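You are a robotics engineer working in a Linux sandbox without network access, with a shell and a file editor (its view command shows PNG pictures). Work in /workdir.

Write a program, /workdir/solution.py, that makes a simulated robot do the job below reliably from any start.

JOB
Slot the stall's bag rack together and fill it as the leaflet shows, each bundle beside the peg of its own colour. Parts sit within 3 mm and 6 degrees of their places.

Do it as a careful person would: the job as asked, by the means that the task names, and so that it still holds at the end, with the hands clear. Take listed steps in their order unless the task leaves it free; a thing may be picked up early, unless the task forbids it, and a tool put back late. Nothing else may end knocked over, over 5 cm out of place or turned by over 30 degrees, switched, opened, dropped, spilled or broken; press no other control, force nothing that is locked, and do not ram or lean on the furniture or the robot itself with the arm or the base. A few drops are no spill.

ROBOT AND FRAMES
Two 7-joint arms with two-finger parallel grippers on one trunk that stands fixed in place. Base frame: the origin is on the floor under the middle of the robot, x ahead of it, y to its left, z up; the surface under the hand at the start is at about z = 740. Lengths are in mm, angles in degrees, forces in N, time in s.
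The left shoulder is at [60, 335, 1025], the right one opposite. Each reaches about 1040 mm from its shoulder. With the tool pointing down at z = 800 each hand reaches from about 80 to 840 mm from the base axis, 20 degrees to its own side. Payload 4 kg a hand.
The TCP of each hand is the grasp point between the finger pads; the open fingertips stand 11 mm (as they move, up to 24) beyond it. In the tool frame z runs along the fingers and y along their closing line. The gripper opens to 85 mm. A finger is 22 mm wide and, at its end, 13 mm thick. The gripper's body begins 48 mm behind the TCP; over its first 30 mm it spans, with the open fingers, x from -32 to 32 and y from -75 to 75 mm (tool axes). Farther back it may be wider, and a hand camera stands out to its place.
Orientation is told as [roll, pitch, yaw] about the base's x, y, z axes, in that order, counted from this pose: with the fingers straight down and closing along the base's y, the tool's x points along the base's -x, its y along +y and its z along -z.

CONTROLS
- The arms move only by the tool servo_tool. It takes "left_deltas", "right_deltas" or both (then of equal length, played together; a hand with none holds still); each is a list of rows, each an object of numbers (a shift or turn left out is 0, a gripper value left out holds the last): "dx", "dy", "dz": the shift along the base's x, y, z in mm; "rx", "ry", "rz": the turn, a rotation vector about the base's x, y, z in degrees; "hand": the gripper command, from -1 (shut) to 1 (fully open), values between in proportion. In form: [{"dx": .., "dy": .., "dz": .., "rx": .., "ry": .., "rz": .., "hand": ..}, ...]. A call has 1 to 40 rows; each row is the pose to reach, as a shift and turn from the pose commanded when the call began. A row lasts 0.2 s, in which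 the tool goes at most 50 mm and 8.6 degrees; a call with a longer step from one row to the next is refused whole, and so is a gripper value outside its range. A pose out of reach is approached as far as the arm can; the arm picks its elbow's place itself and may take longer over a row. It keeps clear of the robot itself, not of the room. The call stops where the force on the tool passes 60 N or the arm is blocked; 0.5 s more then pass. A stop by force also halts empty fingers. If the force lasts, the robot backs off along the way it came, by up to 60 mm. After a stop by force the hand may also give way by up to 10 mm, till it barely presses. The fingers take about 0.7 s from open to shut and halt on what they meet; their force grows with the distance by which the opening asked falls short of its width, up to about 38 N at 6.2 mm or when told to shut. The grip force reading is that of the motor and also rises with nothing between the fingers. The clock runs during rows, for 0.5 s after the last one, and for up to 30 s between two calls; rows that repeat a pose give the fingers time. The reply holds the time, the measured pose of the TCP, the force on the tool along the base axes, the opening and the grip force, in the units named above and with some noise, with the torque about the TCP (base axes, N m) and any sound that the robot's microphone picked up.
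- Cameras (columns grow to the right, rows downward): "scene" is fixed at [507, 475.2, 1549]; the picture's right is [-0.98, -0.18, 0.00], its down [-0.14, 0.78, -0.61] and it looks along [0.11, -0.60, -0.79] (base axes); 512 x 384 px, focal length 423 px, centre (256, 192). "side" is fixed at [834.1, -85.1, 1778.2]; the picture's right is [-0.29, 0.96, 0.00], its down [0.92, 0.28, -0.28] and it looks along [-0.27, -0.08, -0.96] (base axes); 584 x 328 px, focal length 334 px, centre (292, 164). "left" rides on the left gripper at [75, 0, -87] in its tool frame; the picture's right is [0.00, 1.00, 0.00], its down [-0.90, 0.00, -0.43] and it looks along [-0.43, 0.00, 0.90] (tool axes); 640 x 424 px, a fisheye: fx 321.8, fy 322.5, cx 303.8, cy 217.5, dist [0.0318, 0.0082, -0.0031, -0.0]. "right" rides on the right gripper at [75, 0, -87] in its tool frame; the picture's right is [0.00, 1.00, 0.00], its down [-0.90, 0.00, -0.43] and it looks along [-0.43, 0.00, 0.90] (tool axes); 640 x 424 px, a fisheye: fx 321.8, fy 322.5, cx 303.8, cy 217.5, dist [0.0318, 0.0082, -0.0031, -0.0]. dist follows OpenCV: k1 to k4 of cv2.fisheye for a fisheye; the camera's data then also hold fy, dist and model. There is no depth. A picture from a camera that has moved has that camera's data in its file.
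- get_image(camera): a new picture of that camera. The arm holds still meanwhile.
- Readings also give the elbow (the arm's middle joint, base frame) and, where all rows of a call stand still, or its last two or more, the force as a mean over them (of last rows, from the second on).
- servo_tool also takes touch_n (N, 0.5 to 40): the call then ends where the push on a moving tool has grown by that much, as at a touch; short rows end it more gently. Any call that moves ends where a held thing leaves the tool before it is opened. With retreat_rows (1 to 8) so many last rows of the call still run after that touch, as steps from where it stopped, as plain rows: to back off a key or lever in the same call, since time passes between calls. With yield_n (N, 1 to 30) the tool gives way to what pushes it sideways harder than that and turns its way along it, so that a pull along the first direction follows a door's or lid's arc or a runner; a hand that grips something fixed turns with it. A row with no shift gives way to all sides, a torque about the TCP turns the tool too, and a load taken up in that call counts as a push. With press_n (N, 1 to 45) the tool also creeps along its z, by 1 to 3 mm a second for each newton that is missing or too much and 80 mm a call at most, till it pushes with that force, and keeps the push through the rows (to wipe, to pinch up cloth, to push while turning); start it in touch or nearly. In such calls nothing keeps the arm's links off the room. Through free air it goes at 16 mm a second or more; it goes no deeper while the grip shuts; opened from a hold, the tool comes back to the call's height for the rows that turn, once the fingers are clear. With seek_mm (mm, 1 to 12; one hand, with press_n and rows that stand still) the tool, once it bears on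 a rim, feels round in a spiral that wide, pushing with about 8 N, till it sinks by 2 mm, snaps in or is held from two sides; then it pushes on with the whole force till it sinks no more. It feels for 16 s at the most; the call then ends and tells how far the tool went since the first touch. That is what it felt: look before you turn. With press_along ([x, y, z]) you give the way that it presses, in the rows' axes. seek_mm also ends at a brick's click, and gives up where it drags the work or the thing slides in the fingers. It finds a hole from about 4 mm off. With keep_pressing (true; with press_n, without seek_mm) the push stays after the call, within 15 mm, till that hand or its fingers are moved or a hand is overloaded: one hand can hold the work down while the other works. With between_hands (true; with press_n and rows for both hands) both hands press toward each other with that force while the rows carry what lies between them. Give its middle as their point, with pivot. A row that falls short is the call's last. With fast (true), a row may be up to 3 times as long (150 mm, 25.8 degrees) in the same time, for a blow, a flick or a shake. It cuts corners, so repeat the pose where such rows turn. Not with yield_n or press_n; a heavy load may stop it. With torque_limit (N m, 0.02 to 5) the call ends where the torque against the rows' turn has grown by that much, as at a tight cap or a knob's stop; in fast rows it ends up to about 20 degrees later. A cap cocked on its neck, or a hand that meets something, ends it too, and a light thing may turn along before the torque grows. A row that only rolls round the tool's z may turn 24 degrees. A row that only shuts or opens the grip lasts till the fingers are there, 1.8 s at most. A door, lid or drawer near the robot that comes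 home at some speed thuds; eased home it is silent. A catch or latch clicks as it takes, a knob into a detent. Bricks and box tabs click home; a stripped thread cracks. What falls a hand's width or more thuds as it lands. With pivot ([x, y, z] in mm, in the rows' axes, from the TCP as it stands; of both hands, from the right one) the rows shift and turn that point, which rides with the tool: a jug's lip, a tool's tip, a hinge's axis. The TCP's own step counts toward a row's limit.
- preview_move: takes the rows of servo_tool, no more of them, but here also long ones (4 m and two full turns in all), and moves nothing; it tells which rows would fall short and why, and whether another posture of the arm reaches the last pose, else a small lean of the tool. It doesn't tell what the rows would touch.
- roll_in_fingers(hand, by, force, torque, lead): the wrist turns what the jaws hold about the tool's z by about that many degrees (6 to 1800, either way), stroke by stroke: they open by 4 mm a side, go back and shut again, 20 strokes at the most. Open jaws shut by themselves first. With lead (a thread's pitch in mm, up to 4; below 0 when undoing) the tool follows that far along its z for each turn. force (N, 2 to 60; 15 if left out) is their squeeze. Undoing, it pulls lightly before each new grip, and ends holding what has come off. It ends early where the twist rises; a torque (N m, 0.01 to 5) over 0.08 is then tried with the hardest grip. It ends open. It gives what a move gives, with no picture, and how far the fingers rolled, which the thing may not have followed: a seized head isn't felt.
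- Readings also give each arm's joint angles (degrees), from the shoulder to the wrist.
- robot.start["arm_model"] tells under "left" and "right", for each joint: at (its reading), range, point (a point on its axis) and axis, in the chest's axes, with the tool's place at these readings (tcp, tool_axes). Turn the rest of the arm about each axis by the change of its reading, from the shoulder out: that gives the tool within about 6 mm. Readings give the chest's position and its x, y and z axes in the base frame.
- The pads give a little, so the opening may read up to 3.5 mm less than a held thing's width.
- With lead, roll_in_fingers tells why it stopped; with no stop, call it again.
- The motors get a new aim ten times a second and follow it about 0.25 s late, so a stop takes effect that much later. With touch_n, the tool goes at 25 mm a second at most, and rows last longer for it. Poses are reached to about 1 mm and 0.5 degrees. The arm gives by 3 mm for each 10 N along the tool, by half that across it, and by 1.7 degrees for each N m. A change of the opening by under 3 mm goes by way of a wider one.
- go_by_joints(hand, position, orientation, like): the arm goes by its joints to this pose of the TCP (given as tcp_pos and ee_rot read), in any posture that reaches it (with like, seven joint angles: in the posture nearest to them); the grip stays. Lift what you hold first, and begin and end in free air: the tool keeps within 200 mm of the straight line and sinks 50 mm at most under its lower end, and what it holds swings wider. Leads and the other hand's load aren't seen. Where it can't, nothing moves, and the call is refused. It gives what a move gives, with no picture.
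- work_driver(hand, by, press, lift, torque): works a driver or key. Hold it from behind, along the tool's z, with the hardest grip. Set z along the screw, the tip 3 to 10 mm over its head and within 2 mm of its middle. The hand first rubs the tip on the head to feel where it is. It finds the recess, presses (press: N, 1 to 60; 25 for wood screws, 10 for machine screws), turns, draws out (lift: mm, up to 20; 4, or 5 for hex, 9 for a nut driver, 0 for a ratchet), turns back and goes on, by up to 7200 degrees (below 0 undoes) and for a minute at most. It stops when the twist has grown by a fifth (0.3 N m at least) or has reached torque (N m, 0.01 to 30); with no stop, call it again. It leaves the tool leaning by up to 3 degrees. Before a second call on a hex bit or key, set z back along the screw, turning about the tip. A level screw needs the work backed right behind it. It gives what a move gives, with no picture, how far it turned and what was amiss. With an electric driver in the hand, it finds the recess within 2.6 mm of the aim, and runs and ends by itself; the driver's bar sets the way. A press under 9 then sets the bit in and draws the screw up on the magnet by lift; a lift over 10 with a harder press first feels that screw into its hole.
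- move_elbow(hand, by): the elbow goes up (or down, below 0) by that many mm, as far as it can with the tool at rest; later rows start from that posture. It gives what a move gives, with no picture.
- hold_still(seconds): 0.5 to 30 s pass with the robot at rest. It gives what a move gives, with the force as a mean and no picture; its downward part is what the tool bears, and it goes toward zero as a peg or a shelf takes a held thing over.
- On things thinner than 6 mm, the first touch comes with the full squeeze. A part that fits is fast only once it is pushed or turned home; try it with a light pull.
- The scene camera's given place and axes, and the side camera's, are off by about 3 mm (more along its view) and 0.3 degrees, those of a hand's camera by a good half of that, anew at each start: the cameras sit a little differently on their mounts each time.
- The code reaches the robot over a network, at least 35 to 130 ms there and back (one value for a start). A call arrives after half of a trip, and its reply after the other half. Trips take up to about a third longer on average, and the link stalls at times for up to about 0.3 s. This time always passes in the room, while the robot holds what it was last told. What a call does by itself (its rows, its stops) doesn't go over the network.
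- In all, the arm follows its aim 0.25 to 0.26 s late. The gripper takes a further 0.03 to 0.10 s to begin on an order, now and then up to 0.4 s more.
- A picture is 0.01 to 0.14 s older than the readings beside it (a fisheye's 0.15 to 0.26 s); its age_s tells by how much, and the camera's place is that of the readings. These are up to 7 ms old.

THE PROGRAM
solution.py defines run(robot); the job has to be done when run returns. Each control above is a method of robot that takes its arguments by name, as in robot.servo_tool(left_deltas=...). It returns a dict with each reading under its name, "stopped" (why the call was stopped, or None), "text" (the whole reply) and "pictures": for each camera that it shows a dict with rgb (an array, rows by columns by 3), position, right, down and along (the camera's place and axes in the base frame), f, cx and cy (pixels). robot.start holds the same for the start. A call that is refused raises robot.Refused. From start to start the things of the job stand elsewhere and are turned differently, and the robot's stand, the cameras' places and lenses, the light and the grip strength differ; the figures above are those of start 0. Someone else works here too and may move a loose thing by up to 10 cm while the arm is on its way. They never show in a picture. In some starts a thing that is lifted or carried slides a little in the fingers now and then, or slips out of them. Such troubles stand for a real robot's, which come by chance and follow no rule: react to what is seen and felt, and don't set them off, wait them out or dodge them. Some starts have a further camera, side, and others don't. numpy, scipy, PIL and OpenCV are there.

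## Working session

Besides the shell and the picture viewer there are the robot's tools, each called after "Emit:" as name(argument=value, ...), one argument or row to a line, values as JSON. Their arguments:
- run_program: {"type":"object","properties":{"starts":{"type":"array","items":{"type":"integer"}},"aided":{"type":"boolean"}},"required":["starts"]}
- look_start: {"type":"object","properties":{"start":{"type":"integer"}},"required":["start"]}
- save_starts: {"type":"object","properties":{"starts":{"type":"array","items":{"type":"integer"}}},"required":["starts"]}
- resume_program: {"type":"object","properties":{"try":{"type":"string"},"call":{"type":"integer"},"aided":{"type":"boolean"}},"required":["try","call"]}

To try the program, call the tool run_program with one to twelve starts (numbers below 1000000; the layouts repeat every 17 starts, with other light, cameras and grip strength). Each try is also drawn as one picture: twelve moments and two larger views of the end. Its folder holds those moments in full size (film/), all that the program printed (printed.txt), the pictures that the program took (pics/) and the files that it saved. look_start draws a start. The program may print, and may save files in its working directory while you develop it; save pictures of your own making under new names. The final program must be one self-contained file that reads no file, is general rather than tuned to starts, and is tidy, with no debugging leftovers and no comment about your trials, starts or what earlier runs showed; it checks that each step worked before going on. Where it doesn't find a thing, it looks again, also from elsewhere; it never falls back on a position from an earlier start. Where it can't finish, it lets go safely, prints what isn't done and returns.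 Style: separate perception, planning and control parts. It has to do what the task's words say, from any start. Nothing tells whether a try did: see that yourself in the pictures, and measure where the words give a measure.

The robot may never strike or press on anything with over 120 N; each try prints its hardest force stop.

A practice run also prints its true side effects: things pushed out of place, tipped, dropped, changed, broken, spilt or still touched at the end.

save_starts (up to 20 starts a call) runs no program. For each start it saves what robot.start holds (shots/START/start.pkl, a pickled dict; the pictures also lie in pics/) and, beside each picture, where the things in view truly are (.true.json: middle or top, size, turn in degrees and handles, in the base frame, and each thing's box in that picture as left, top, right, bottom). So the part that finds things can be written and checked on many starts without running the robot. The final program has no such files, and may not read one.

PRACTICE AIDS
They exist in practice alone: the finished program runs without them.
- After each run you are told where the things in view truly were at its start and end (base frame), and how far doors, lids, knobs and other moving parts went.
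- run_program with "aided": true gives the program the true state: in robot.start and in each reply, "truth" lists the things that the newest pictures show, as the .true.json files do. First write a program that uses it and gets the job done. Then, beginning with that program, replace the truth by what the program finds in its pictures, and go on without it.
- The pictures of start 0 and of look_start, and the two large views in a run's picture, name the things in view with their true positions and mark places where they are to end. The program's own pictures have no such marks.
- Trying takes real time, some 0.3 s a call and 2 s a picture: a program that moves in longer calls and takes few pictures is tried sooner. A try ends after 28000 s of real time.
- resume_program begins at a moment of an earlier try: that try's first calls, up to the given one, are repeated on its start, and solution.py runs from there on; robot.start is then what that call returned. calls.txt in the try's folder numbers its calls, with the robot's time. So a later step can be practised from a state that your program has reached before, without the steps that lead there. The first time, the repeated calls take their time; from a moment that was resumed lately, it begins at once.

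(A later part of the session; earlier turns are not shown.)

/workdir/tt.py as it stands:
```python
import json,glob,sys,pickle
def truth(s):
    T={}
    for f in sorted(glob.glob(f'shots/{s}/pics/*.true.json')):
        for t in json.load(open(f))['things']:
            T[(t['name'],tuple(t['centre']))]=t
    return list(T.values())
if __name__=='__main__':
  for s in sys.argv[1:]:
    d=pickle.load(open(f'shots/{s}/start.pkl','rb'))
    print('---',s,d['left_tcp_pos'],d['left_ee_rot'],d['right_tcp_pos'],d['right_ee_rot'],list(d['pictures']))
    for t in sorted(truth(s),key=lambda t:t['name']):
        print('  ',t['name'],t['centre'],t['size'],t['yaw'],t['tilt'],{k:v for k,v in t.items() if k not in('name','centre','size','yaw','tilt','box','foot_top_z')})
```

```bash
cd /workdir; python3 tt.py 9 10 11 12 13 14 15 16 | grep -v -e 'cross wall' 
```

```text
--- 9 [521.1, 155.4, 1012.8] [0.0, 0.0, 0.1] [478.9, -258.3, 1056.3] [0.0, -0.1, -0.1] ['scene', 'right', 'left', 'side']
   green bag bundle [840.0, -336.0, 791.0] [163.0, 34.0, 103.0] 84.0 0 {}
   orange bag bundle [643.0, -368.0, 791.0] [163.0, 34.0, 103.0] -58.0 0 {}
   orange marker peg [515.0, -220.0, 763.0] [19.0, 19.0, 34.0] -90.0 0 {}
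   purple bag bundle [478.0, -372.0, 791.0] [163.0, 34.0, 103.0] 93.0 0 {}
   purple marker peg [619.0, -220.0, 763.0] [19.0, 19.0, 34.0] -90.0 0 {}
   rack base [559.0, -36.0, 751.0] [246.0, 278.0, 22.0] -93.0 0 {}
   sign post [671.0, -220.0, 816.0] [16.0, 16.0, 140.0] -90.0 0 {}
   sign post [723.0, -220.0, 816.0] [16.0, 16.0, 140.0] -90.0 0 {}
   slotted side [660.0, 225.0, 780.0] [228.0, 6.0, 68.0] -90.0 0 {}
   slotted side [700.0, 225.0, 780.0] [228.0, 6.0, 68.0] -90.0 0 {}
   stall sign [742.0, 225.0, 781.0] [200.0, 4.0, 70.0] -90.0 3 {}
--- 10 [478.9, 257.3, 1037.6] [0.1, 0.0, 0.0] [441.0, -131.0, 1042.3] [0.1, -0.1, -0.1] ['scene', 'right', 'left', 'side']
   green bag bundle [700.0, -333.0, 791.0] [163.0, 34.0, 103.0] -58.0 0 {}
   orange bag bundle [571.0, -347.0, 791.0] [163.0, 34.0, 103.0] -76.0 0 {}
   orange marker peg [465.0, -170.0, 763.0] [19.0, 19.0, 34.0] -90.0 0 {}
   purple bag bundle [422.0, -334.0, 791.0] [163.0, 34.0, 103.0] 104.0 0 {}
   purple marker peg [550.0, -130.0, 749.0] [19.0, 19.0, 34.0] -177.0 90 {}
   rack base [537.0, 14.0, 751.0] [246.0, 278.0, 22.0] -91.0 0 {}
   sign post [621.0, -170.0, 816.0] [16.0, 16.0, 140.0] -90.0 0 {}
   sign post [673.0, -170.0, 816.0] [16.0, 16.0, 140.0] -90.0 0 {}
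   slotted side [610.0, 275.0, 780.0] [228.0, 6.0, 68.0] -90.0 0 {}
   slotted side [650.0, 275.0, 780.0] [228.0, 6.0, 68.0] -90.0 0 {}
   stall sign [692.0, 275.0, 781.0] [200.0, 4.0, 70.0] -90.0 3 {}
--- 11 [443.0, 119.4, 1067.0] [-0.2, 0.0, -0.1] [450.6, -304.6, 1048.7] [0.0, 0.0, -0.1] ['scene', 'right', 'left', 'side']
   green bag bundle [665.0, -432.0, 791.0] [163.0, 34.0, 103.0] -80.0 0 {}
   orange bag bundle [585.0, -411.0, 791.0] [163.0, 34.0, 103.0] -92.0 0 {}
   orange marker peg [415.0, -270.0, 763.0] [19.0, 19.0, 34.0] -90.0 0 {}
   purple bag bundle [345.0, -422.0, 791.0] [163.0, 34.0, 103.0] -86.0 0 {}
   purple marker peg [519.0, -270.0, 763.0] [19.0, 19.0, 34.0] -90.0 0 {}
   rack base [481.0, -88.0, 751.0] [246.0, 278.0, 22.0] -90.0 0 {}
   sign post [571.0, -270.0, 816.0] [16.0, 16.0, 140.0] -90.0 0 {}
   sign post [623.0, -270.0, 816.0] [16.0, 16.0, 140.0] -90.0 0 {}
   slotted side [560.0, 175.0, 780.0] [228.0, 6.0, 68.0] -90.0 0 {}
   slotted side [600.0, 175.0, 780.0] [228.0, 6.0, 68.0] -90.0 0 {}
   stall sign [642.0, 175.0, 781.0] [200.0, 4.0, 70.0] -90.0 3 {}
--- 12 [534.2, 96.3, 998.1] [0.1, 0.0, -0.1] [466.3, -278.4, 1020.0] [0.1, -0.1, -0.1] ['scene', 'right', 'left', 'side']
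   green bag bundle [665.0, -367.0, 791.0] [163.0, 34.0, 103.0] 13.0 0 {}
   orange bag bundle [481.0, -439.0, 791.0] [163.0, 34.0, 103.0] -73.0 0 {}
   orange marker peg [365.0, -270.0, 763.0] [19.0, 19.0, 34.0] -90.0 0 {}
   purple bag bundle [333.0, -451.0, 791.0] [163.0, 34.0, 103.0] 83.0 0 {}
   purple marker peg [459.0, -232.0, 749.0] [19.0, 19.0, 34.0] 4.0 90 {}
   rack base [427.0, -83.0, 751.0] [246.0, 278.0, 22.0] -88.0 0 {}
   sign post [521.0, -270.0, 816.0] [16.0, 16.0, 140.0] -90.0 0 {}
   sign post [573.0, -270.0, 816.0] [16.0, 16.0, 140.0] -90.0 0 {}
   slotted side [510.0, 175.0, 780.0] [228.0, 6.0, 68.0] -90.0 0 {}
   slotted side [550.0, 175.0, 780.0] [228.0, 6.0, 68.0] -90.0 0 {}
   stall sign [592.0, 175.0, 781.0] [200.0, 4.0, 70.0] -90.0 3 {}
--- 13 [440.6, 131.7, 1062.6] [-0.1, 0.1, -0.1] [525.6, -282.0, 1007.8] [0.0, 0.0, 0.0] ['scene', 'right', 'left', 'side']
   green bag bundle [750.0, -294.0, 791.0] [163.0, 34.0, 103.0] 174.0 0 {}
   orange bag bundle [514.0, -357.0, 791.0] [163.0, 34.0, 103.0] -91.0 0 {}
   orange marker peg [415.0, -220.0, 763.0] [19.0, 19.0, 34.0] -90.0 0 {}
   purple bag bundle [389.0, -381.0, 791.0] [163.0, 34.0, 103.0] -94.0 0 {}
   purple marker peg [519.0, -220.0, 763.0] [19.0, 19.0, 34.0] -90.0 0 {}
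   rack base [543.0, -54.0, 751.0] [246.0, 278.0, 22.0] 90.0 0 {}
   sign post [571.0, -220.0, 816.0] [16.0, 16.0, 140.0] -90.0 0 {}
   sign post [623.0, -220.0, 816.0] [16.0, 16.0, 140.0] -90.0 0 {}
   slotted side [560.0, 225.0, 780.0] [228.0, 6.0, 68.0] -90.0 0 {}
   slotted side [600.0, 225.0, 780.0] [228.0, 6.0, 68.0] -90.0 0 {}
   stall sign [642.0, 225.0, 781.0] [200.0, 4.0, 70.0] -90.0 3 {}
--- 14 [406.8, 216.8, 1085.2] [0.0, -0.1, 0.1] [434.1, -148.3, 1058.7] [0.0, 0.0, 0.0] ['scene', 'right', 'left', 'side']
   green bag bundle [735.0, -316.0, 791.0] [163.0, 34.0, 103.0] 102.0 0 {}
   orange bag bundle [519.0, -414.0, 791.0] [163.0, 34.0, 103.0] 90.0 0 {}
   orange marker peg [423.0, -185.0, 757.0] [19.0, 19.0, 34.0] -19.0 0 {}
   purple bag bundle [390.0, -403.0, 791.0] [163.0, 34.0, 103.0] -95.0 0 {}
   purple marker peg [517.0, -183.0, 749.0] [19.0, 19.0, 34.0] -1.0 90 {}
   rack base [481.0, -38.0, 751.0] [246.0, 278.0, 22.0] -90.0 0 {}
   sign post [571.0, -220.0, 816.0] [16.0, 16.0, 140.0] -90.0 0 {}
   sign post [623.0, -220.0, 816.0] [16.0, 16.0, 140.0] -90.0 0 {}
   slotted side [560.0, 225.0, 780.0] [228.0, 6.0, 68.0] -90.0 0 {}
   slotted side [600.0, 225.0, 780.0] [228.0, 6.0, 68.0] -90.0 0 {}
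   stall sign [642.0, 225.0, 781.0] [200.0, 4.0, 70.0] -90.0 3 {}
--- 15 [485.9, 244.1, 985.0] [0.0, -0.1, 0.0] [449.4, -101.0, 1034.0] [0.1, 0.0, 0.1] ['scene', 'right', 'left', 'side']
   green bag bundle [829.0, -316.0, 791.0] [163.0, 34.0, 103.0] 76.0 0 {}
   orange bag bundle [686.0, -316.0, 791.0] [163.0, 34.0, 103.0] -107.0 0 {}
   orange marker peg [565.0, -170.0, 763.0] [19.0, 19.0, 34.0] -90.0 0 {}
   purple bag bundle [508.0, -322.0, 791.0] [163.0, 34.0, 103.0] 77.0 0 {}
   purple marker peg [669.0, -170.0, 763.0] [19.0, 19.0, 34.0] -90.0 0 {}
   rack base [638.0, 8.0, 751.0] [246.0, 278.0, 22.0] -90.0 0 {}
   sign post [721.0, -170.0, 816.0] [16.0, 16.0, 140.0] -90.0 0 {}
   sign post [773.0, -170.0, 816.0] [16.0, 16.0, 140.0] -90.0 0 {}
   slotted side [710.0, 275.0, 780.0] [228.0, 6.0, 68.0] -90.0 0 {}
   slotted side [750.0, 275.0, 780.0] [228.0, 6.0, 68.0] -90.0 0 {}
   stall sign [792.0, 275.0, 781.0] [200.0, 4.0, 70.0] -90.0 3 {}
--- 16 [497.9, 219.5, 993.2] [0.1, 0.0, 0.0] [484.6, -245.1, 1013.9] [0.0, 0.0, 0.0] ['scene', 'right', 'left', 'side']
   green bag bundle [680.0, -344.0, 791.0] [163.0, 34.0, 103.0] -79.0 0 {}
   orange bag bundle [479.0, -355.0, 791.0] [163.0, 34.0, 103.0] -90.0 0 {}
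   orange marker peg [362.0, -180.0, 749.0] [19.0, 19.0, 34.0] -4.0 90 {}
   purple bag bundle [325.0, -407.0, 791.0] [163.0, 34.0, 103.0] -104.0 0 {}
   purple marker peg [462.0, -256.0, 752.0] [19.0, 19.0, 34.0] -163.0 55 {}
   rack base [431.0, -38.0, 751.0] [246.0, 278.0, 22.0] -90.0 0 {}
   sign post [521.0, -220.0, 816.0] [16.0, 16.0, 140.0] -90.0 0 {}
   sign post [573.0, -220.0, 816.0] [16.0, 16.0, 140.0] -90.0 0 {}
   slotted side [510.0, 225.0, 780.0] [228.0, 6.0, 68.0] -90.0 0 {}
   slotted side [550.0, 225.0, 780.0] [228.0, 6.0, 68.0] -90.0 0 {}
   stall sign [592.0, 225.0, 781.0] [200.0, 4.0, 70.0] -90.0 3 {}
```

```bash
cd /workdir; python3 -c "
import cv2,pickle,numpy as np
for s in (13,15,2):
    im=cv2.imread(f'shots/{s}/pics/000_scene.png'); cv2.imwrite(f'v/s{s}_scene.png',cv2.resize(im,None,fx=3,fy=3,interpolation=cv2.INTER_CUBIC))
for c in ['side']:
  ims=[cv2.imread(f'shots/{i}/pics/000_{c}.png') for i in range(17)]
  print([i.shape for i in ims])
  ims=[cv2.resize(i,(584,328)) for i in ims]
  for k in range(2):
    sub=ims[k*9:k*9+9]
    while len(sub)<9: sub.append(np.zeros_like(ims[0]))
    cv2.imwrite(f'v/{c}s{k}.png',np.vstack([np.hstack(sub[r*3:r*3+3]) for r in range(3)]))
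for c in ['right','left']:
  ims=[cv2.imread(f'shots/{i}/pics/000_{c}.png') for i in range(17)]
  print([i.shape for i in ims])
  ims=[cv2.resize(i,(640,424)) for i in ims]
  for k in range(2):
    sub=ims[k*9:k*9+9]
    while len(sub)<9: sub.append(np.zeros_like(ims[0]))
    cv2.imwrite(f'v/{c}s{k}.png',np.vstack([np.hstack(sub[r*3:r*3+3]) for r in range(3)]))
"
```

```text
[(328, 584, 3), (328, 584, 3), (328, 584, 3), (328, 584, 3), (328, 584, 3), (328, 584, 3), (328, 584, 3), (328, 584, 3), (328, 584, 3), (328, 584, 3), (328, 584, 3), (328, 584, 3), (328, 584, 3), (328, 584, 3), (328, 584, 3), (328, 584, 3), (328, 584, 3)]
[(424, 640, 3), (424, 640, 3), (424, 640, 3), (424, 640, 3), (424, 640, 3), (424, 640, 3), (424, 640, 3), (424, 640, 3), (424, 640, 3), (424, 640, 3), (424, 640, 3), (424, 640, 3), (424, 640, 3), (424, 640, 3), (424, 640, 3), (424, 640, 3), (424, 640, 3)]
[(424, 640, 3), (424, 640, 3), (424, 640, 3), (424, 640, 3), (424, 640, 3), (424, 640, 3), (424, 640, 3), (424, 640, 3), (424, 640, 3), (424, 640, 3), (424, 640, 3), (424, 640, 3), (424, 640, 3), (424, 640, 3), (424, 640, 3), (424, 640, 3), (424, 640, 3)]
```

View /workdir/v/s13_scene.png

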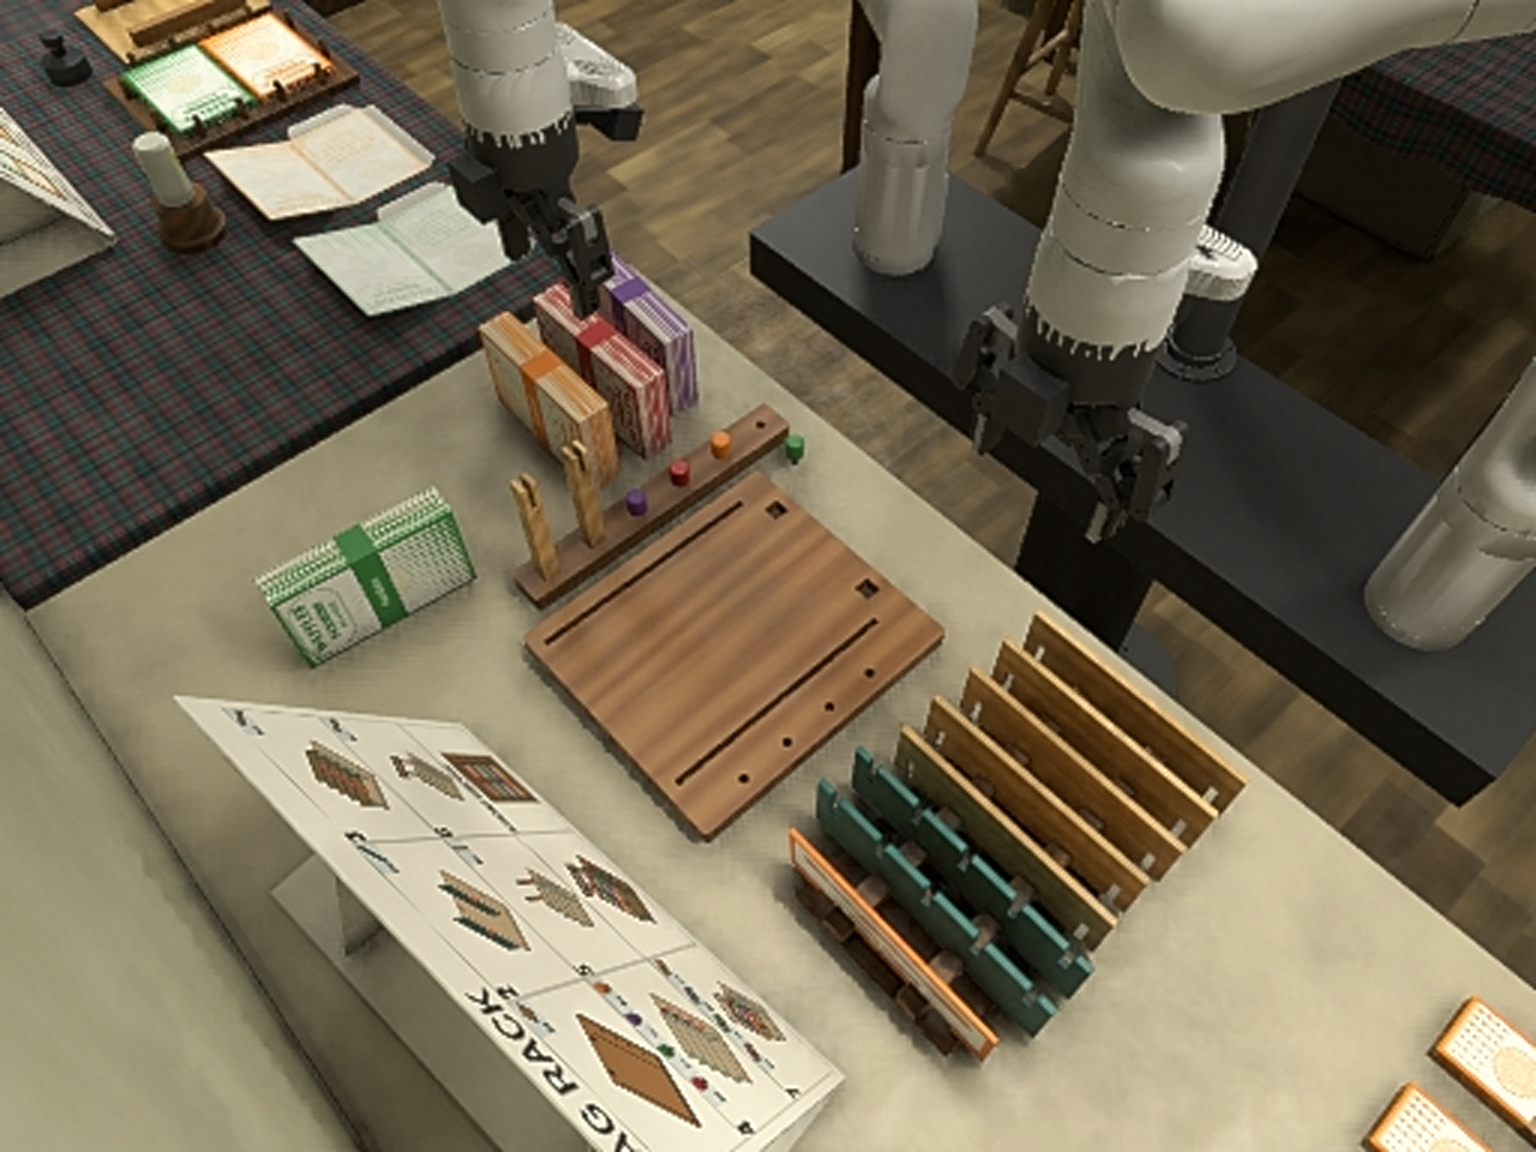

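View /workdir/v/rights0.png

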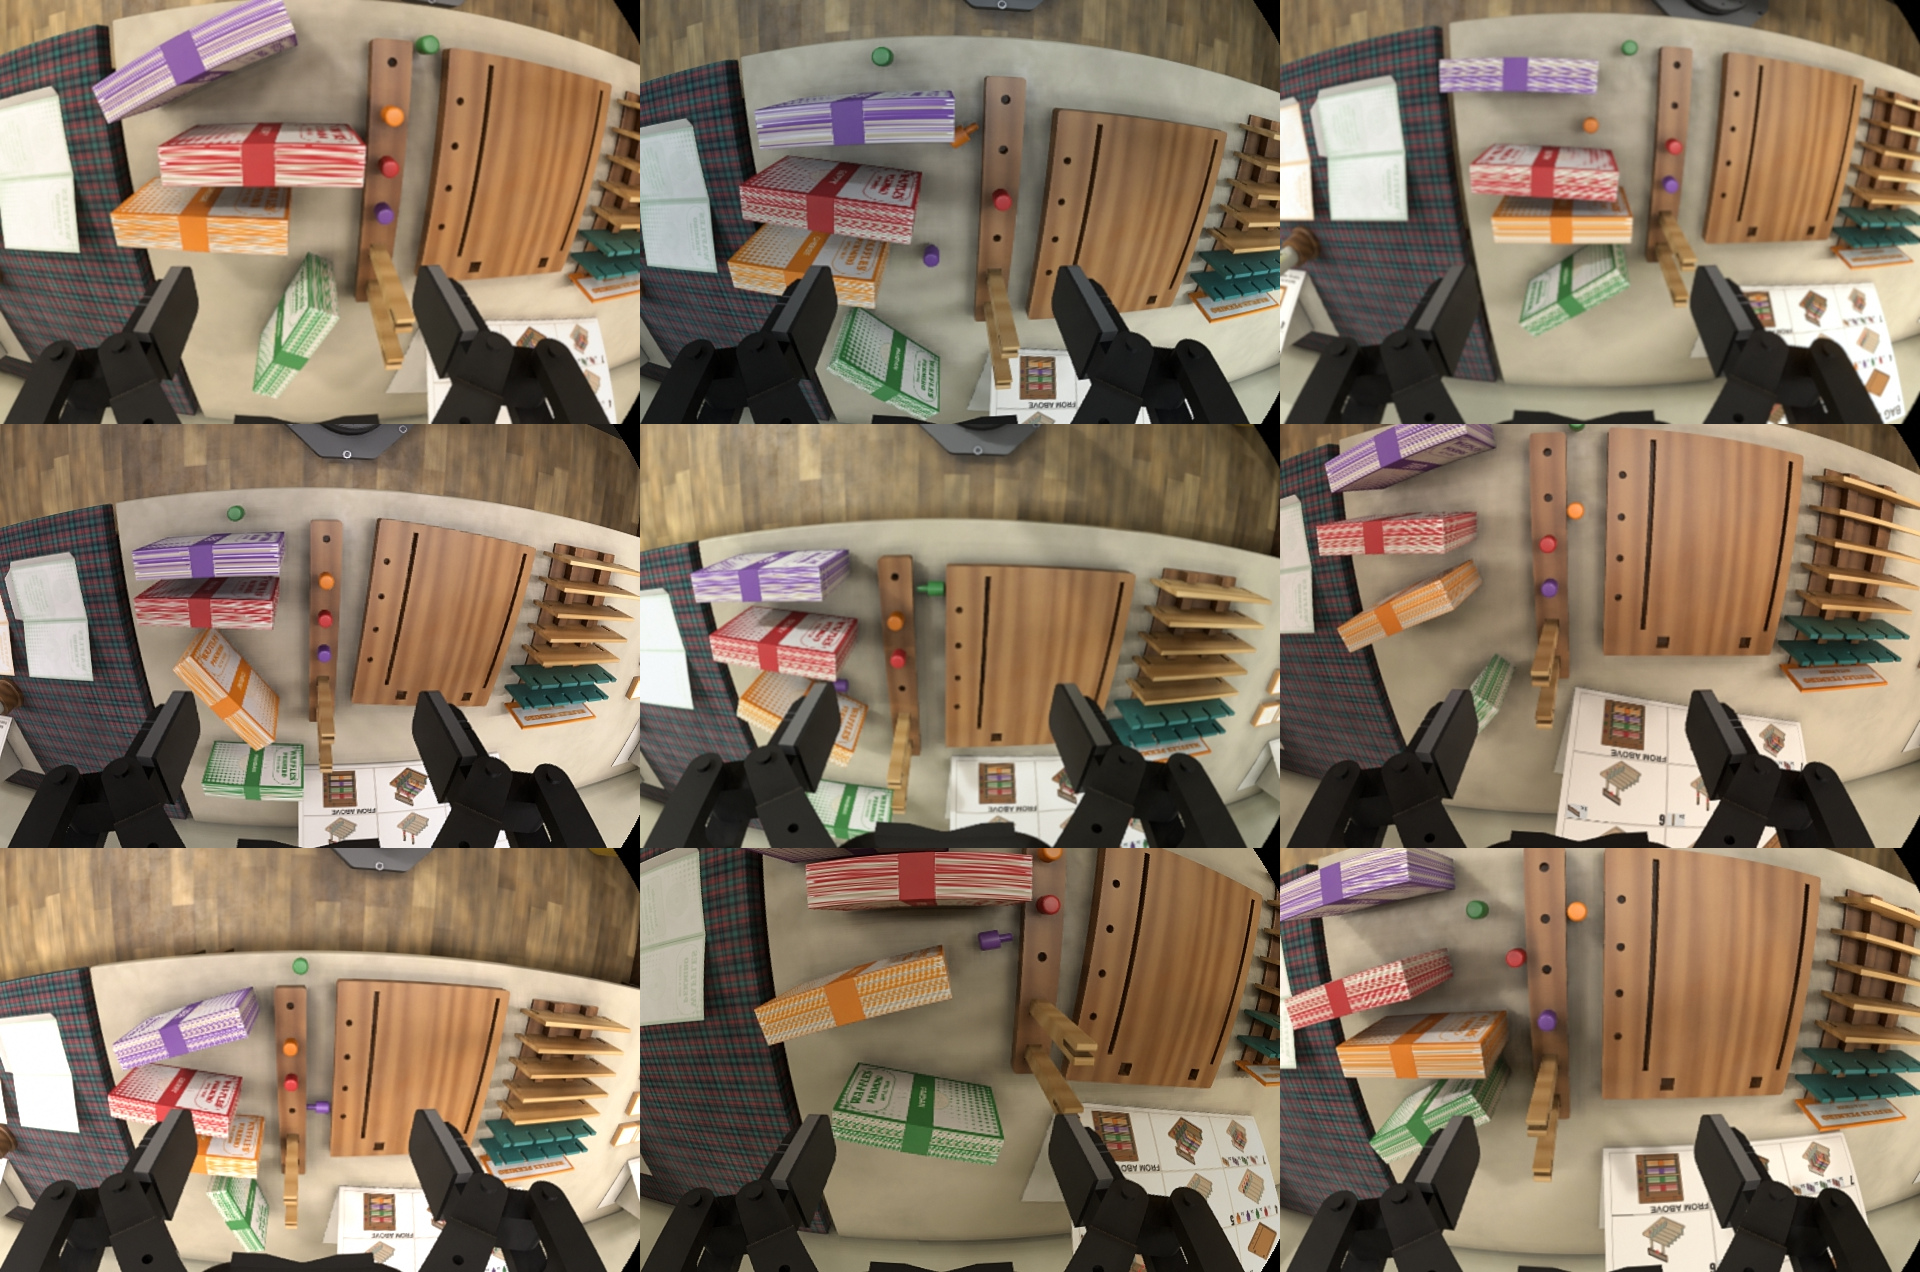

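View /workdir/v/rights1.png

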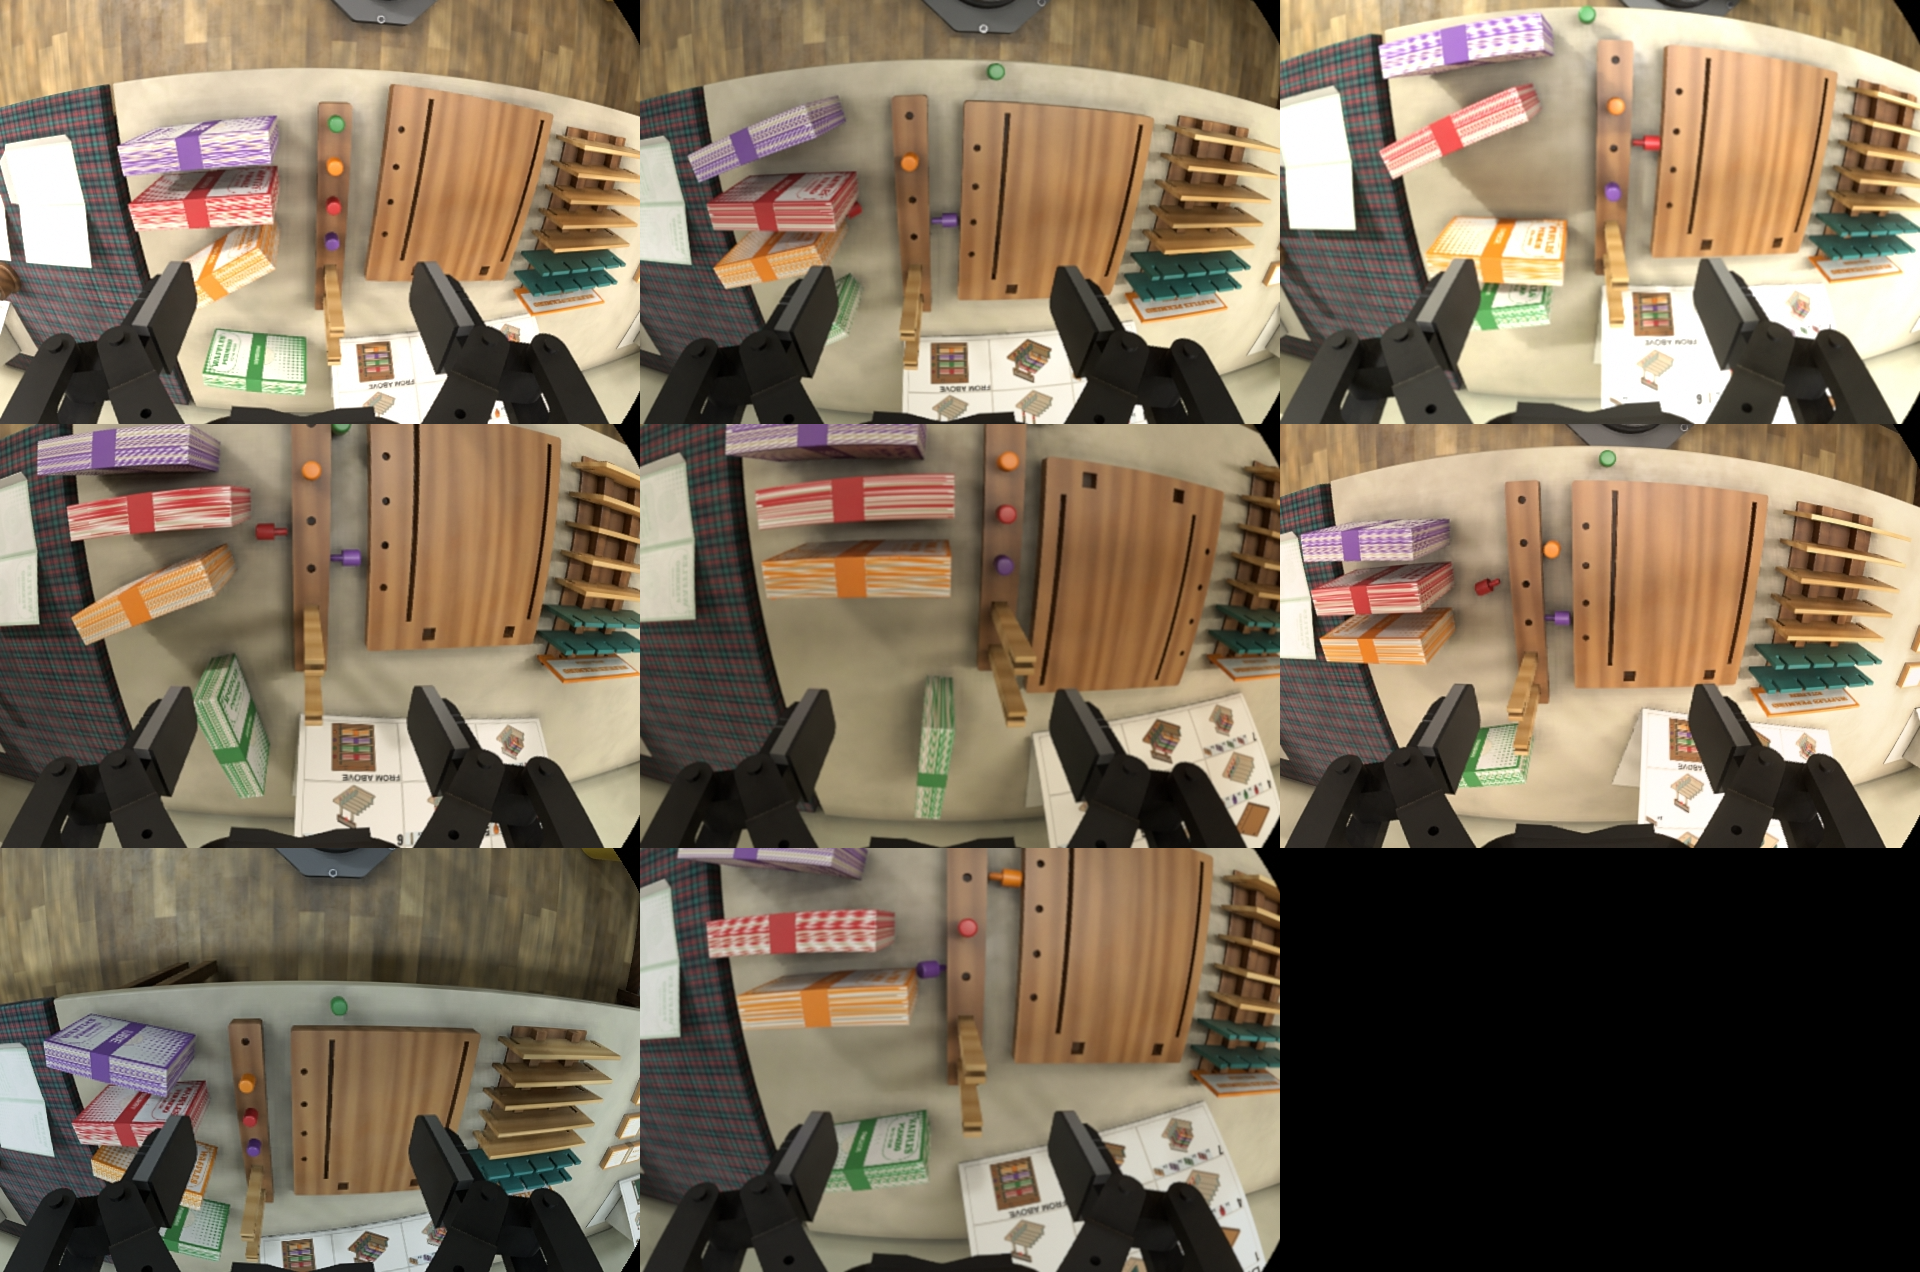

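```bash
cd /workdir; mkdir -p dev; cat > dev/lib0.py <<'E'
import numpy as np, cv2, pickle, json, time
from scipy.spatial.transform import Rotation as Rot
R0=np.diag([-1.,1,-1])
def RPY(r,p,y): return Rot.from_euler('xyz',[r,p,y],degrees=True).as_matrix()@R0
class Arm:
    def __init__(s,robot,side):
        s.robot=robot; s.side=side; s.last=robot.start
        s.p=np.array(robot.start[side+'_tcp_pos'],float); s.R=RPY(*robot.start[side+'_ee_rot'])
    def meas(s): return np.array(s.last[s.side+'_tcp_pos']),RPY(*s.last[s.side+'_ee_rot'])
    def go(s,p,R=None,hand=None,step=45,hold=0,**kw):
        p=np.array(p,float); R=s.R if R is None else R
        d=p-s.p; rv=Rot.from_matrix(R@s.R.T).as_rotvec(degrees=True)
        n=max(1,int(np.ceil(max(np.linalg.norm(d)/step,np.linalg.norm(rv)/8))))
        rows=[]
        for i in list(range(1,n+1))+[n]*hold:
            r=dict(zip(('dx','dy','dz','rx','ry','rz'),map(float,np.r_[d,rv]*i/n)))
            if hand is not None: r['hand']=hand
            rows.append(r)
        s.last=s.robot.servo_tool(**{s.side+'_deltas':rows},**kw)
        if s.last['stopped']:
            print('STOP',s.last['stopped']); s.p,s.R=s.meas()
        else: s.p,s.R=p,R
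        return s.last
    def snap(s,name,cam=None):
        r=s.robot.get_image(camera=cam or s.side)
        pickle.dump(r,open(name+'.pkl','wb'))
        return r
E
cat dev/lib0.py > solution.py; cat >> solution.py <<'E'
def run(robot):
    print(robot.start.keys()); print(robot.start.get('arm_model'))
    print([m for m in dir(robot) if not m.startswith('_')])
    L=Arm(robot,'left'); R=Arm(robot,'right')
    r=L.go([450,300,1060]); print(r['text'], r.keys(), r['pictures'].keys())
    r=R.go([600,-100,1080],RPY(0,-15,0)); print(r['text'])
    r=R.snap('leaf0'); print(r['text'], r.keys())
    for i,(p,pit) in enumerate([([740,0,1030],-18),([760,-90,1030],-18),([760,-170,1030],-18),([720,-170,930],-18),([720,-80,930],-18),([720,0,930],-18)]):
        r=R.go(p,RPY(0,pit,0),hold=1); print(r['right_tcp_pos'],r['right_ee_rot'])
        R.snap(f'leaf{i+1}')
    R.go([600,-130,1000],RPY(0,0,0)); R.snap('base0')
    R.go([560,-130,900],RPY(0,10,0)); R.snap('base1')
    R.go([560,-320,960],RPY(0,10,0)); R.snap('bar0')
    R.go([560,-400,1000],RPY(0,0,0))
    L.go([560,125,950],RPY(0,0,0)); L.snap('st0')
    L.go([400,125,870],RPY(0,-20,0)); L.snap('st1')
    L.go([600,125,880],RPY(0,-10,0)); L.snap('st2')
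    L.go([600,125,950],RPY(0,0,0));
    L.go([600,125,950],RPY(0,0,90)); L.snap('st3')
E
```

```text
(no output)
```

Emit:
run_program(
  starts=[0],
  aided=true,
)

```text
start 0: the program ran to its end; ended at 34 s after 31 calls; force stops 0; side effects: none; picture: runs/002_start0/film.png
truly, at the start (base frame, mm): rack base middle [581.0, -138.0, 751.0], turned -90.0 degrees; cross wall middle [460.0, 125.0, 778.0], turned -90.0 degrees; cross wall middle [500.0, 125.0, 778.0], turned -90.0 degrees; cross wall middle [540.0, 125.0, 778.0], turned -90.0 degrees; cross wall middle [580.0, 125.0, 778.0], turned -90.0 degrees; cross wall middle [620.0, 125.0, 778.0], turned -90.0 degrees; slotted side middle [660.0, 125.0, 780.0], turned -90.0 degrees; slotted side middle [700.0, 125.0, 780.0], turned -90.0 degrees; stall sign middle [742.0, 125.0, 781.0], turned -90.0 degrees; sign post middle [671.0, -320.0, 816.0], turned -90.0 degrees; sign post middle [723.0, -320.0, 816.0], turned -90.0 degrees; orange bag bundle middle [604.0, -501.0, 791.0], turned -93.0 degrees; orange marker peg middle [515.0, -320.0, 763.0], turned -90.0 degrees; purple bag bundle middle [460.0, -493.0, 791.0], turned -70.0 degrees; purple marker peg middle [619.0, -320.0, 763.0], turned -90.0 degrees; green bag bundle middle [764.0, -421.0, 791.0], turned -26.0 degrees
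truly, at the end (base frame, mm): rack base middle [581.0, -138.0, 751.0], turned -90.0 degrees; cross wall middle [460.0, 125.0, 778.0], turned -90.0 degrees; cross wall middle [500.0, 125.0, 778.0], turned -90.0 degrees; cross wall middle [540.0, 125.0, 778.0], turned -90.0 degrees; cross wall middle [580.0, 125.0, 778.0], turned -90.0 degrees; cross wall middle [620.0, 125.0, 778.0], turned -90.0 degrees; slotted side middle [660.0, 125.0, 780.0], turned -90.0 degrees; slotted side middle [700.0, 125.0, 780.0], turned -90.0 degrees; stall sign middle [742.0, 125.0, 781.0], turned -90.0 degrees; sign post middle [671.0, -320.0, 816.0], turned -90.0 degrees; sign post middle [723.0, -320.0, 816.0], turned -90.0 degrees; orange bag bundle middle [604.0, -501.0, 791.0], turned -93.0 degrees; orange marker peg middle [515.0, -320.0, 763.0], turned -90.0 degrees; purple bag bundle middle [460.0, -493.0, 791.0], turned -70.0 degrees; purple marker peg middle [619.0, -320.0, 763.0], turned -90.0 degrees; green bag bundle middle [764.0, -421.0, 791.0], turned -26.0 degrees
6536, -0.6015], [-0.7604, 0.6394, 0.1141], [0.6436, 0.7653, 0.0005], [-0.0007, 0.0, 1.0]], 'slides': [False, False, False, False, False, False, False], 'tcp': [550.4, -405.3, -31.5], 'tool_axes': [[-1.0, -0.0001, -0.0007], [-0.0001, 1.0, 0.0], [0.0007, 0.0, -1.0]]}}
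['Refused', 'start']
t: 2.4
left_tcp_pos: [448.9, 302.4, 1060.0]
left_ee_rot: [0.1, 0.0, 0.0]
left_wrist_force: [0.1, -0.6, 1.1]
left_ft_torque: [-0.02, 0.02, -0.02]
left_width: 85.1
left_grip_force: 0.0
left_joint angles: [-17.2, 13.5, -27.2, 90.1, 6.3, 77.9, 169.3]
left_elbow: [149.2, 362.5, 1435.1]
right_tcp_pos: [549.4, -404.9, 993.5]
right_ee_rot: [-0.1, 0.1, 0.0]
right_wrist_force: [-0.2, -0.1, -0.1]
right_ft_torque: [0.02, 0.0, -0.05]
right_width: 85.3
right_grip_force: 0.0
right_joint angles: [28.0, 40.2, 68.8, 81.3, -37.3, 83.4, -139.9]
right_elbow: [309.1, -207.8, 1343.6]
left joints allow a turn about the tool's z of: [10.0, -360.0]
chest position: [0.7, 0.8, 1024.9]
chest axes: [[1.0, 0.0, 0.0], [0.0, 1.0, 0.0], [0.0, 0.0, 1.0]] dict_keys(['stopped', 'text', 't', 'left_tcp_pos', 'left_ee_rot', 'left_wrist_force', 'left_ft_torque', 'left_width', 'left_grip_force', 'left_joint angles', 'left_elbow', 'right_tcp_pos', 'right_ee_rot', 'right_wrist_force', 'right_ft_torque', 'right_width', 'right_grip_force', 'right_joint angles', 'right_elbow', "left joints allow a turn about the tool's z of", 'chest position', 'chest axes', 'truth', 'pictures']) dict_keys([])
t: 5.3
left_tcp_pos: [451.2, 300.6, 1059.9]
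left_ee_rot: [0.1, 0.0, 0.0]
left_wrist_force: [0.7, -0.9, 0.1]
left_ft_torque: [0.01, 0.0, 0.03]
left_width: 85.1
left_grip_force: 0.1
left_joint angles: [-17.1, 13.5, -27.3, 90.1, 6.3, 77.9, 169.2]
left_elbow: [149.2, 362.5, 1435.1]
right_tcp_pos: [603.6, -100.5, 1079.8]
right_ee_rot: [0.3, -15.0, 0.0]
right_wrist_force: [-0.3, -0.2, -0.1]
right_ft_torque: [0.02, -0.03, -0.02]
right_width: 85.3
right_grip_force: 0.1
right_joint angles: [60.3, 43.0, 78.3, 65.7, -44.2, 85.2, -175.3]
right_elbow: [214.8, -81.2, 1329.7]
right joints allow a turn about the tool's z of: [0.0, -360.0]
chest position: [0.7, 0.8, 1024.9]
chest axes: [[1.0, 0.0, 0.0], [0.0, 1.0, 0.0], [0.0, 0.0, 1.0]]
taken dict_keys(['stopped', 'text', 'taken', 'truth', 'pictures'])
[664.6, -55.3, 1056.8] [-0.1, -16.6, 0.5]
[683.4, -146.2, 1056.4] [0.0, -16.5, 0.5]
[682.0, -225.5, 1057.8] [0.0, -16.5, 0.5]
[641.8, -224.0, 955.7] [0.0, -16.5, 0.6]
[642.3, -133.9, 956.8] [-0.2, -16.4, 0.5]
[642.3, -54.3, 957.5] [-0.1, -16.4, 0.5]
```

```bash
cd /workdir; ls runs/002_start0 runs/002_start0/*/; head -c 3500 runs/002_start0/printed.txt; echo; cat runs/002_start0/calls.txt | cut -c1-250 | head -40
```

```text
runs/002_start0:
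bar0.pkl
base0.pkl
base1.pkl
calls.txt
film
film.png
leaf0.pkl
leaf1.pkl
leaf2.pkl
leaf3.pkl
leaf4.pkl
leaf5.pkl
leaf6.pkl
pics
printed.txt
solution.py
st0.pkl
st1.pkl
st2.pkl
st3.pkl

runs/002_start0/film/:
00_0s.png
01_5s.png
02_5s.png
03_11s.png
04_11s.png
05_17s.png
06_17s.png
07_24s.png
08_24s.png
09_31s.png
10_31s.png
11_34s.png

runs/002_start0/pics/:
000_left.json
000_left.png
000_right.json
000_right.png
000_scene.json
000_scene.png
000_side.json
000_side.png
004_right.json
004_right.png
006_right.json
006_right.png
008_right.json
008_right.png
011_right.json
011_right.png
013_right.json
013_right.png
015_right.json
015_right.png
017_right.json
017_right.png
020_right.json
020_right.png
022_right.json
022_right.png
024_right.json
024_right.png
028_left.json
028_left.png
030_left.json
030_left.png
032_left.json
032_left.png
036_left.json
036_left.png
dict_keys(['stopped', 'text', 't', 'left_tcp_pos', 'left_ee_rot', 'left_wrist_force', 'left_ft_torque', 'left_width', 'left_grip_force', 'left_joint angles', 'left_elbow', 'right_tcp_pos', 'right_ee_rot', 'right_wrist_force', 'right_ft_torque', 'right_width', 'right_grip_force', 'right_joint angles', 'right_elbow', 'chest position', 'chest axes', 'truth', 'pictures', 'arm_model'])
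{'left': {'at': [4.89, 19.34, -31.69, 83.51, 10.17, 80.03, 143.12], 'range': [[-175.0, 175.0], [-126.0, 126.0], [-175.0, 175.0], [2.0, 145.0], [-175.0, 175.0], [-117.0, 117.0], [-175.0, 175.0]], 'point': [[60.0, 330.0, -128.4], [60.5, 335.4, 0.0], [130.4, 335.8, 198.5], [196.2, 324.7, 398.1], [356.8, 196.3, 363.1], [440.1, 133.6, 344.8], [440.0, 133.4, 177.3]], 'axis': [[0.0, 0.0, -1.0], [0.0853, 0.9964, 0.0], [0.3299, -0.0282, 0.9436], [0.5664, 0.8056, -0.1739], [0.7877, -0.5912, -0.1732], [0.6003, 0.7998, 0.0], [0.0, 0.0, -1.0]], 'slides': [False, False, False, False, False, False, False], 'tcp': [440.0, 133.4, 35.3], 'tool_axes': [[-1.0, 0.0002, 0.0], [0.0002, 1.0, 0.0], [0.0, 0.0, -1.0]]}, 'right': {'at': [28.02, 40.17, 68.83, 81.26, -37.29, 83.42, -139.93], 'range': [[-175.0, 175.0], [-126.0, 126.0], [-175.0, 175.0], [2.0, 145.0], [-175.0, 175.0], [-117.0, 117.0], [-175.0, 175.0]], 'point': [[60.0, -330.0, -128.4], [62.5, -334.7, 0.0], [185.3, -276.6, 160.8], [308.0, -208.7, 317.7], [469.4, -337.8, 290.1], [550.1, -405.4, 278.0], [550.3, -405.3, 110.6]], 'axis': [[0.0, 0.0, 1.0], [-0.4698, 0.8828, 0.0], [-0.5694, -0.303, -0.7642], [0.4594, 0.6536, -0.6015], [-0.7604, 0.6394, 0.1141], [0.6436, 0.7653, 0.0005], [-0.0007, 0.0, 1.0]], 'slides': [False, False, False, False, False, False, False], 'tcp': [550.4, -405.3, -31.5], 'tool_axes': [[-1.0, -0.0001, -0.0007], [-0.0001, 1.0, 0.0], [0.0007, 0.0, -1.0]]}}
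['Refused', 'start']
t: 2.4
left_tcp_pos: [448.9, 302.4, 1060.0]
left_ee_rot: [0.1, 0.0, 0.0]
left_wrist_force: [0.1, -0.6, 1.1]
left_ft_torque: [-0.02, 0.02, -0.02]
left_width: 85.1
left_grip_force: 0.0
left_joint angles: [-17.2, 13.5, -27.2, 90.1, 6.3, 77.9, 169.3]
left_elbow: [149.2, 362.5, 1435.1]
right_tcp_pos: [549.4, -404.9, 993.5]
right_ee_rot: [-0.1, 0.1, 0.0]
right_wrist_force: [-0.2, -0.1, -0.1]
right_ft_torque: [0.02, 0.0, -0.05]
right_width: 85.3
right_grip_force: 0.0
right_joint angles: [28.0, 40.2, 68.8, 81.3, -37.3, 83.4, -139.9]
right_elbow: [309.1, -207.8, 1343.6]
left joints allow a turn about the tool's z of: [10.0, -360.0]
chest position: [0.7, 0.8, 1024.9]
chest axes: [[1.0, 0.0, 0.0], [0.0, 1.0, 0.0], [0.0, 0.0, 1.0]] dict_keys(['stopped', 'text', 't', 'left_tcp_pos', 'left_ee_rot', 'left_wrist_force', 'left_ft_torque', 'left_width', 'left_grip_force', 'left_joint angles', 'left_elbow', 'right_tcp_pos', 'right_ee_rot', 'right_wrist_force', 'right_ft_torque', 'right_width', 'right_grip_force', 'right_joint angles', 'right_elbow', "left joints allow a turn about the tool's z of", 'chest position', 'chest axes', 'truth', 'pictures']) dict_keys([])
t: 5.3
left_tcp_pos: [451.2, 300.6, 1059.9]
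left_ee_rot: [0.1, 0.0, 0.0]
left_wrist_force: [0.7, -0.9, 0.1]
left_ft_torque: [0.01, 0.0, 0.03]
left_width: 85.1
left_grip_force: 0.1
left_joint angles: [-17.1, 13.5, -27.3, 90.1, 6.3, 77.9, 169.2]
left_elbow: [149.2, 362.5, 1435.1]
right_tcp_pos: [603.6, -100.5, 1079.8]
right_ee_rot: [0.3, -15.0, 0.0]
right_wrist_force: [-0.3, -0.2, -0.1]
right_ft_torque: [0.02, -0.03, -0.02]
right_width: 85.3
right_grip_force: 0.1
right_joint angles: [60.3, 43.0,
1 2.4 s servo_tool
2 5.3 s servo_tool
3 5.3 s get_image
4 8.2 s servo_tool
5 8.2 s get_image
6 9.7 s servo_tool
7 9.8 s get_image
8 11.1 s servo_tool
9 11.2 s get_image
10 12.5 s servo_tool
11 12.6 s get_image
12 13.9 s servo_tool
13 13.9 s get_image
14 15.3 s servo_tool
15 15.3 s get_image
16 16.9 s servo_tool
17 16.9 s get_image
18 18.1 s servo_tool
19 18.1 s get_image
20 20.5 s servo_tool
21 20.5 s get_image
22 21.5 s servo_tool
23 24.0 s servo_tool
24 24.1 s get_image
25 26.5 s servo_tool
26 26.5 s get_image
27 28.9 s servo_tool
28 28.9 s get_image
29 30.7 s servo_tool
30 33.7 s servo_tool
31 33.7 s get_image
```

```bash
cd /workdir; cat > dev/vw.py <<'E'
import numpy as np, cv2, pickle, sys
def load(f):
    d=pickle.load(open(f,'rb')); return list(d['pictures'].values())[0]
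def proj(c,P):
    P=np.asarray(P,float)-c['position']; x=P@c['right']; y=P@c['down']; z=P@c['along']
    if c.get('model')=='fisheye':
        r=np.hypot(x,y); th=np.arctan2(r,z); k=c['dist']; t2=th*th
        td=th*(1+t2*(k[0]+t2*(k[1]+t2*(k[2]+t2*k[3])))); s=td/np.maximum(r,1e-9)
        return np.stack([c['cx']+c['f']*x*s,c['cy']+c['fy']*y*s],-1)
    return np.stack([c['cx']+c['f']*x/z,c['cy']+c['f']*y/z],-1)
def grid(ims,n):
    h=max(i.shape[0] for i in ims); w=max(i.shape[1] for i in ims)
    ims=[np.pad(i,((0,h-i.shape[0]),(0,w-i.shape[1]),(0,0))) for i in ims]
    while len(ims)%n: ims.append(np.zeros_like(ims[0]))
    return np.vstack([np.hstack(ims[r:r+n]) for r in range(0,len(ims),n)])
def save(f,rgb,k=1): cv2.imwrite(f,cv2.resize(np.ascontiguousarray(rgb[...,::-1]),None,fx=k,fy=k,interpolation=cv2.INTER_CUBIC))
E
python3 -c "
import sys; sys.path.insert(0,'dev')
from vw import *
save('v/a.png',grid([load(f'runs/002_start0/leaf{i}.pkl')['rgb'][::-1,::-1] for i in (1,2,4,5)],2),1.4)
save('v/b.png',grid([load(f'runs/002_start0/{i}.pkl')['rgb'][::-1,::-1] for i in ('base0','bar0','st0','st1','st2','st3')],2),1.3)
"
```

```text
(no output)
```

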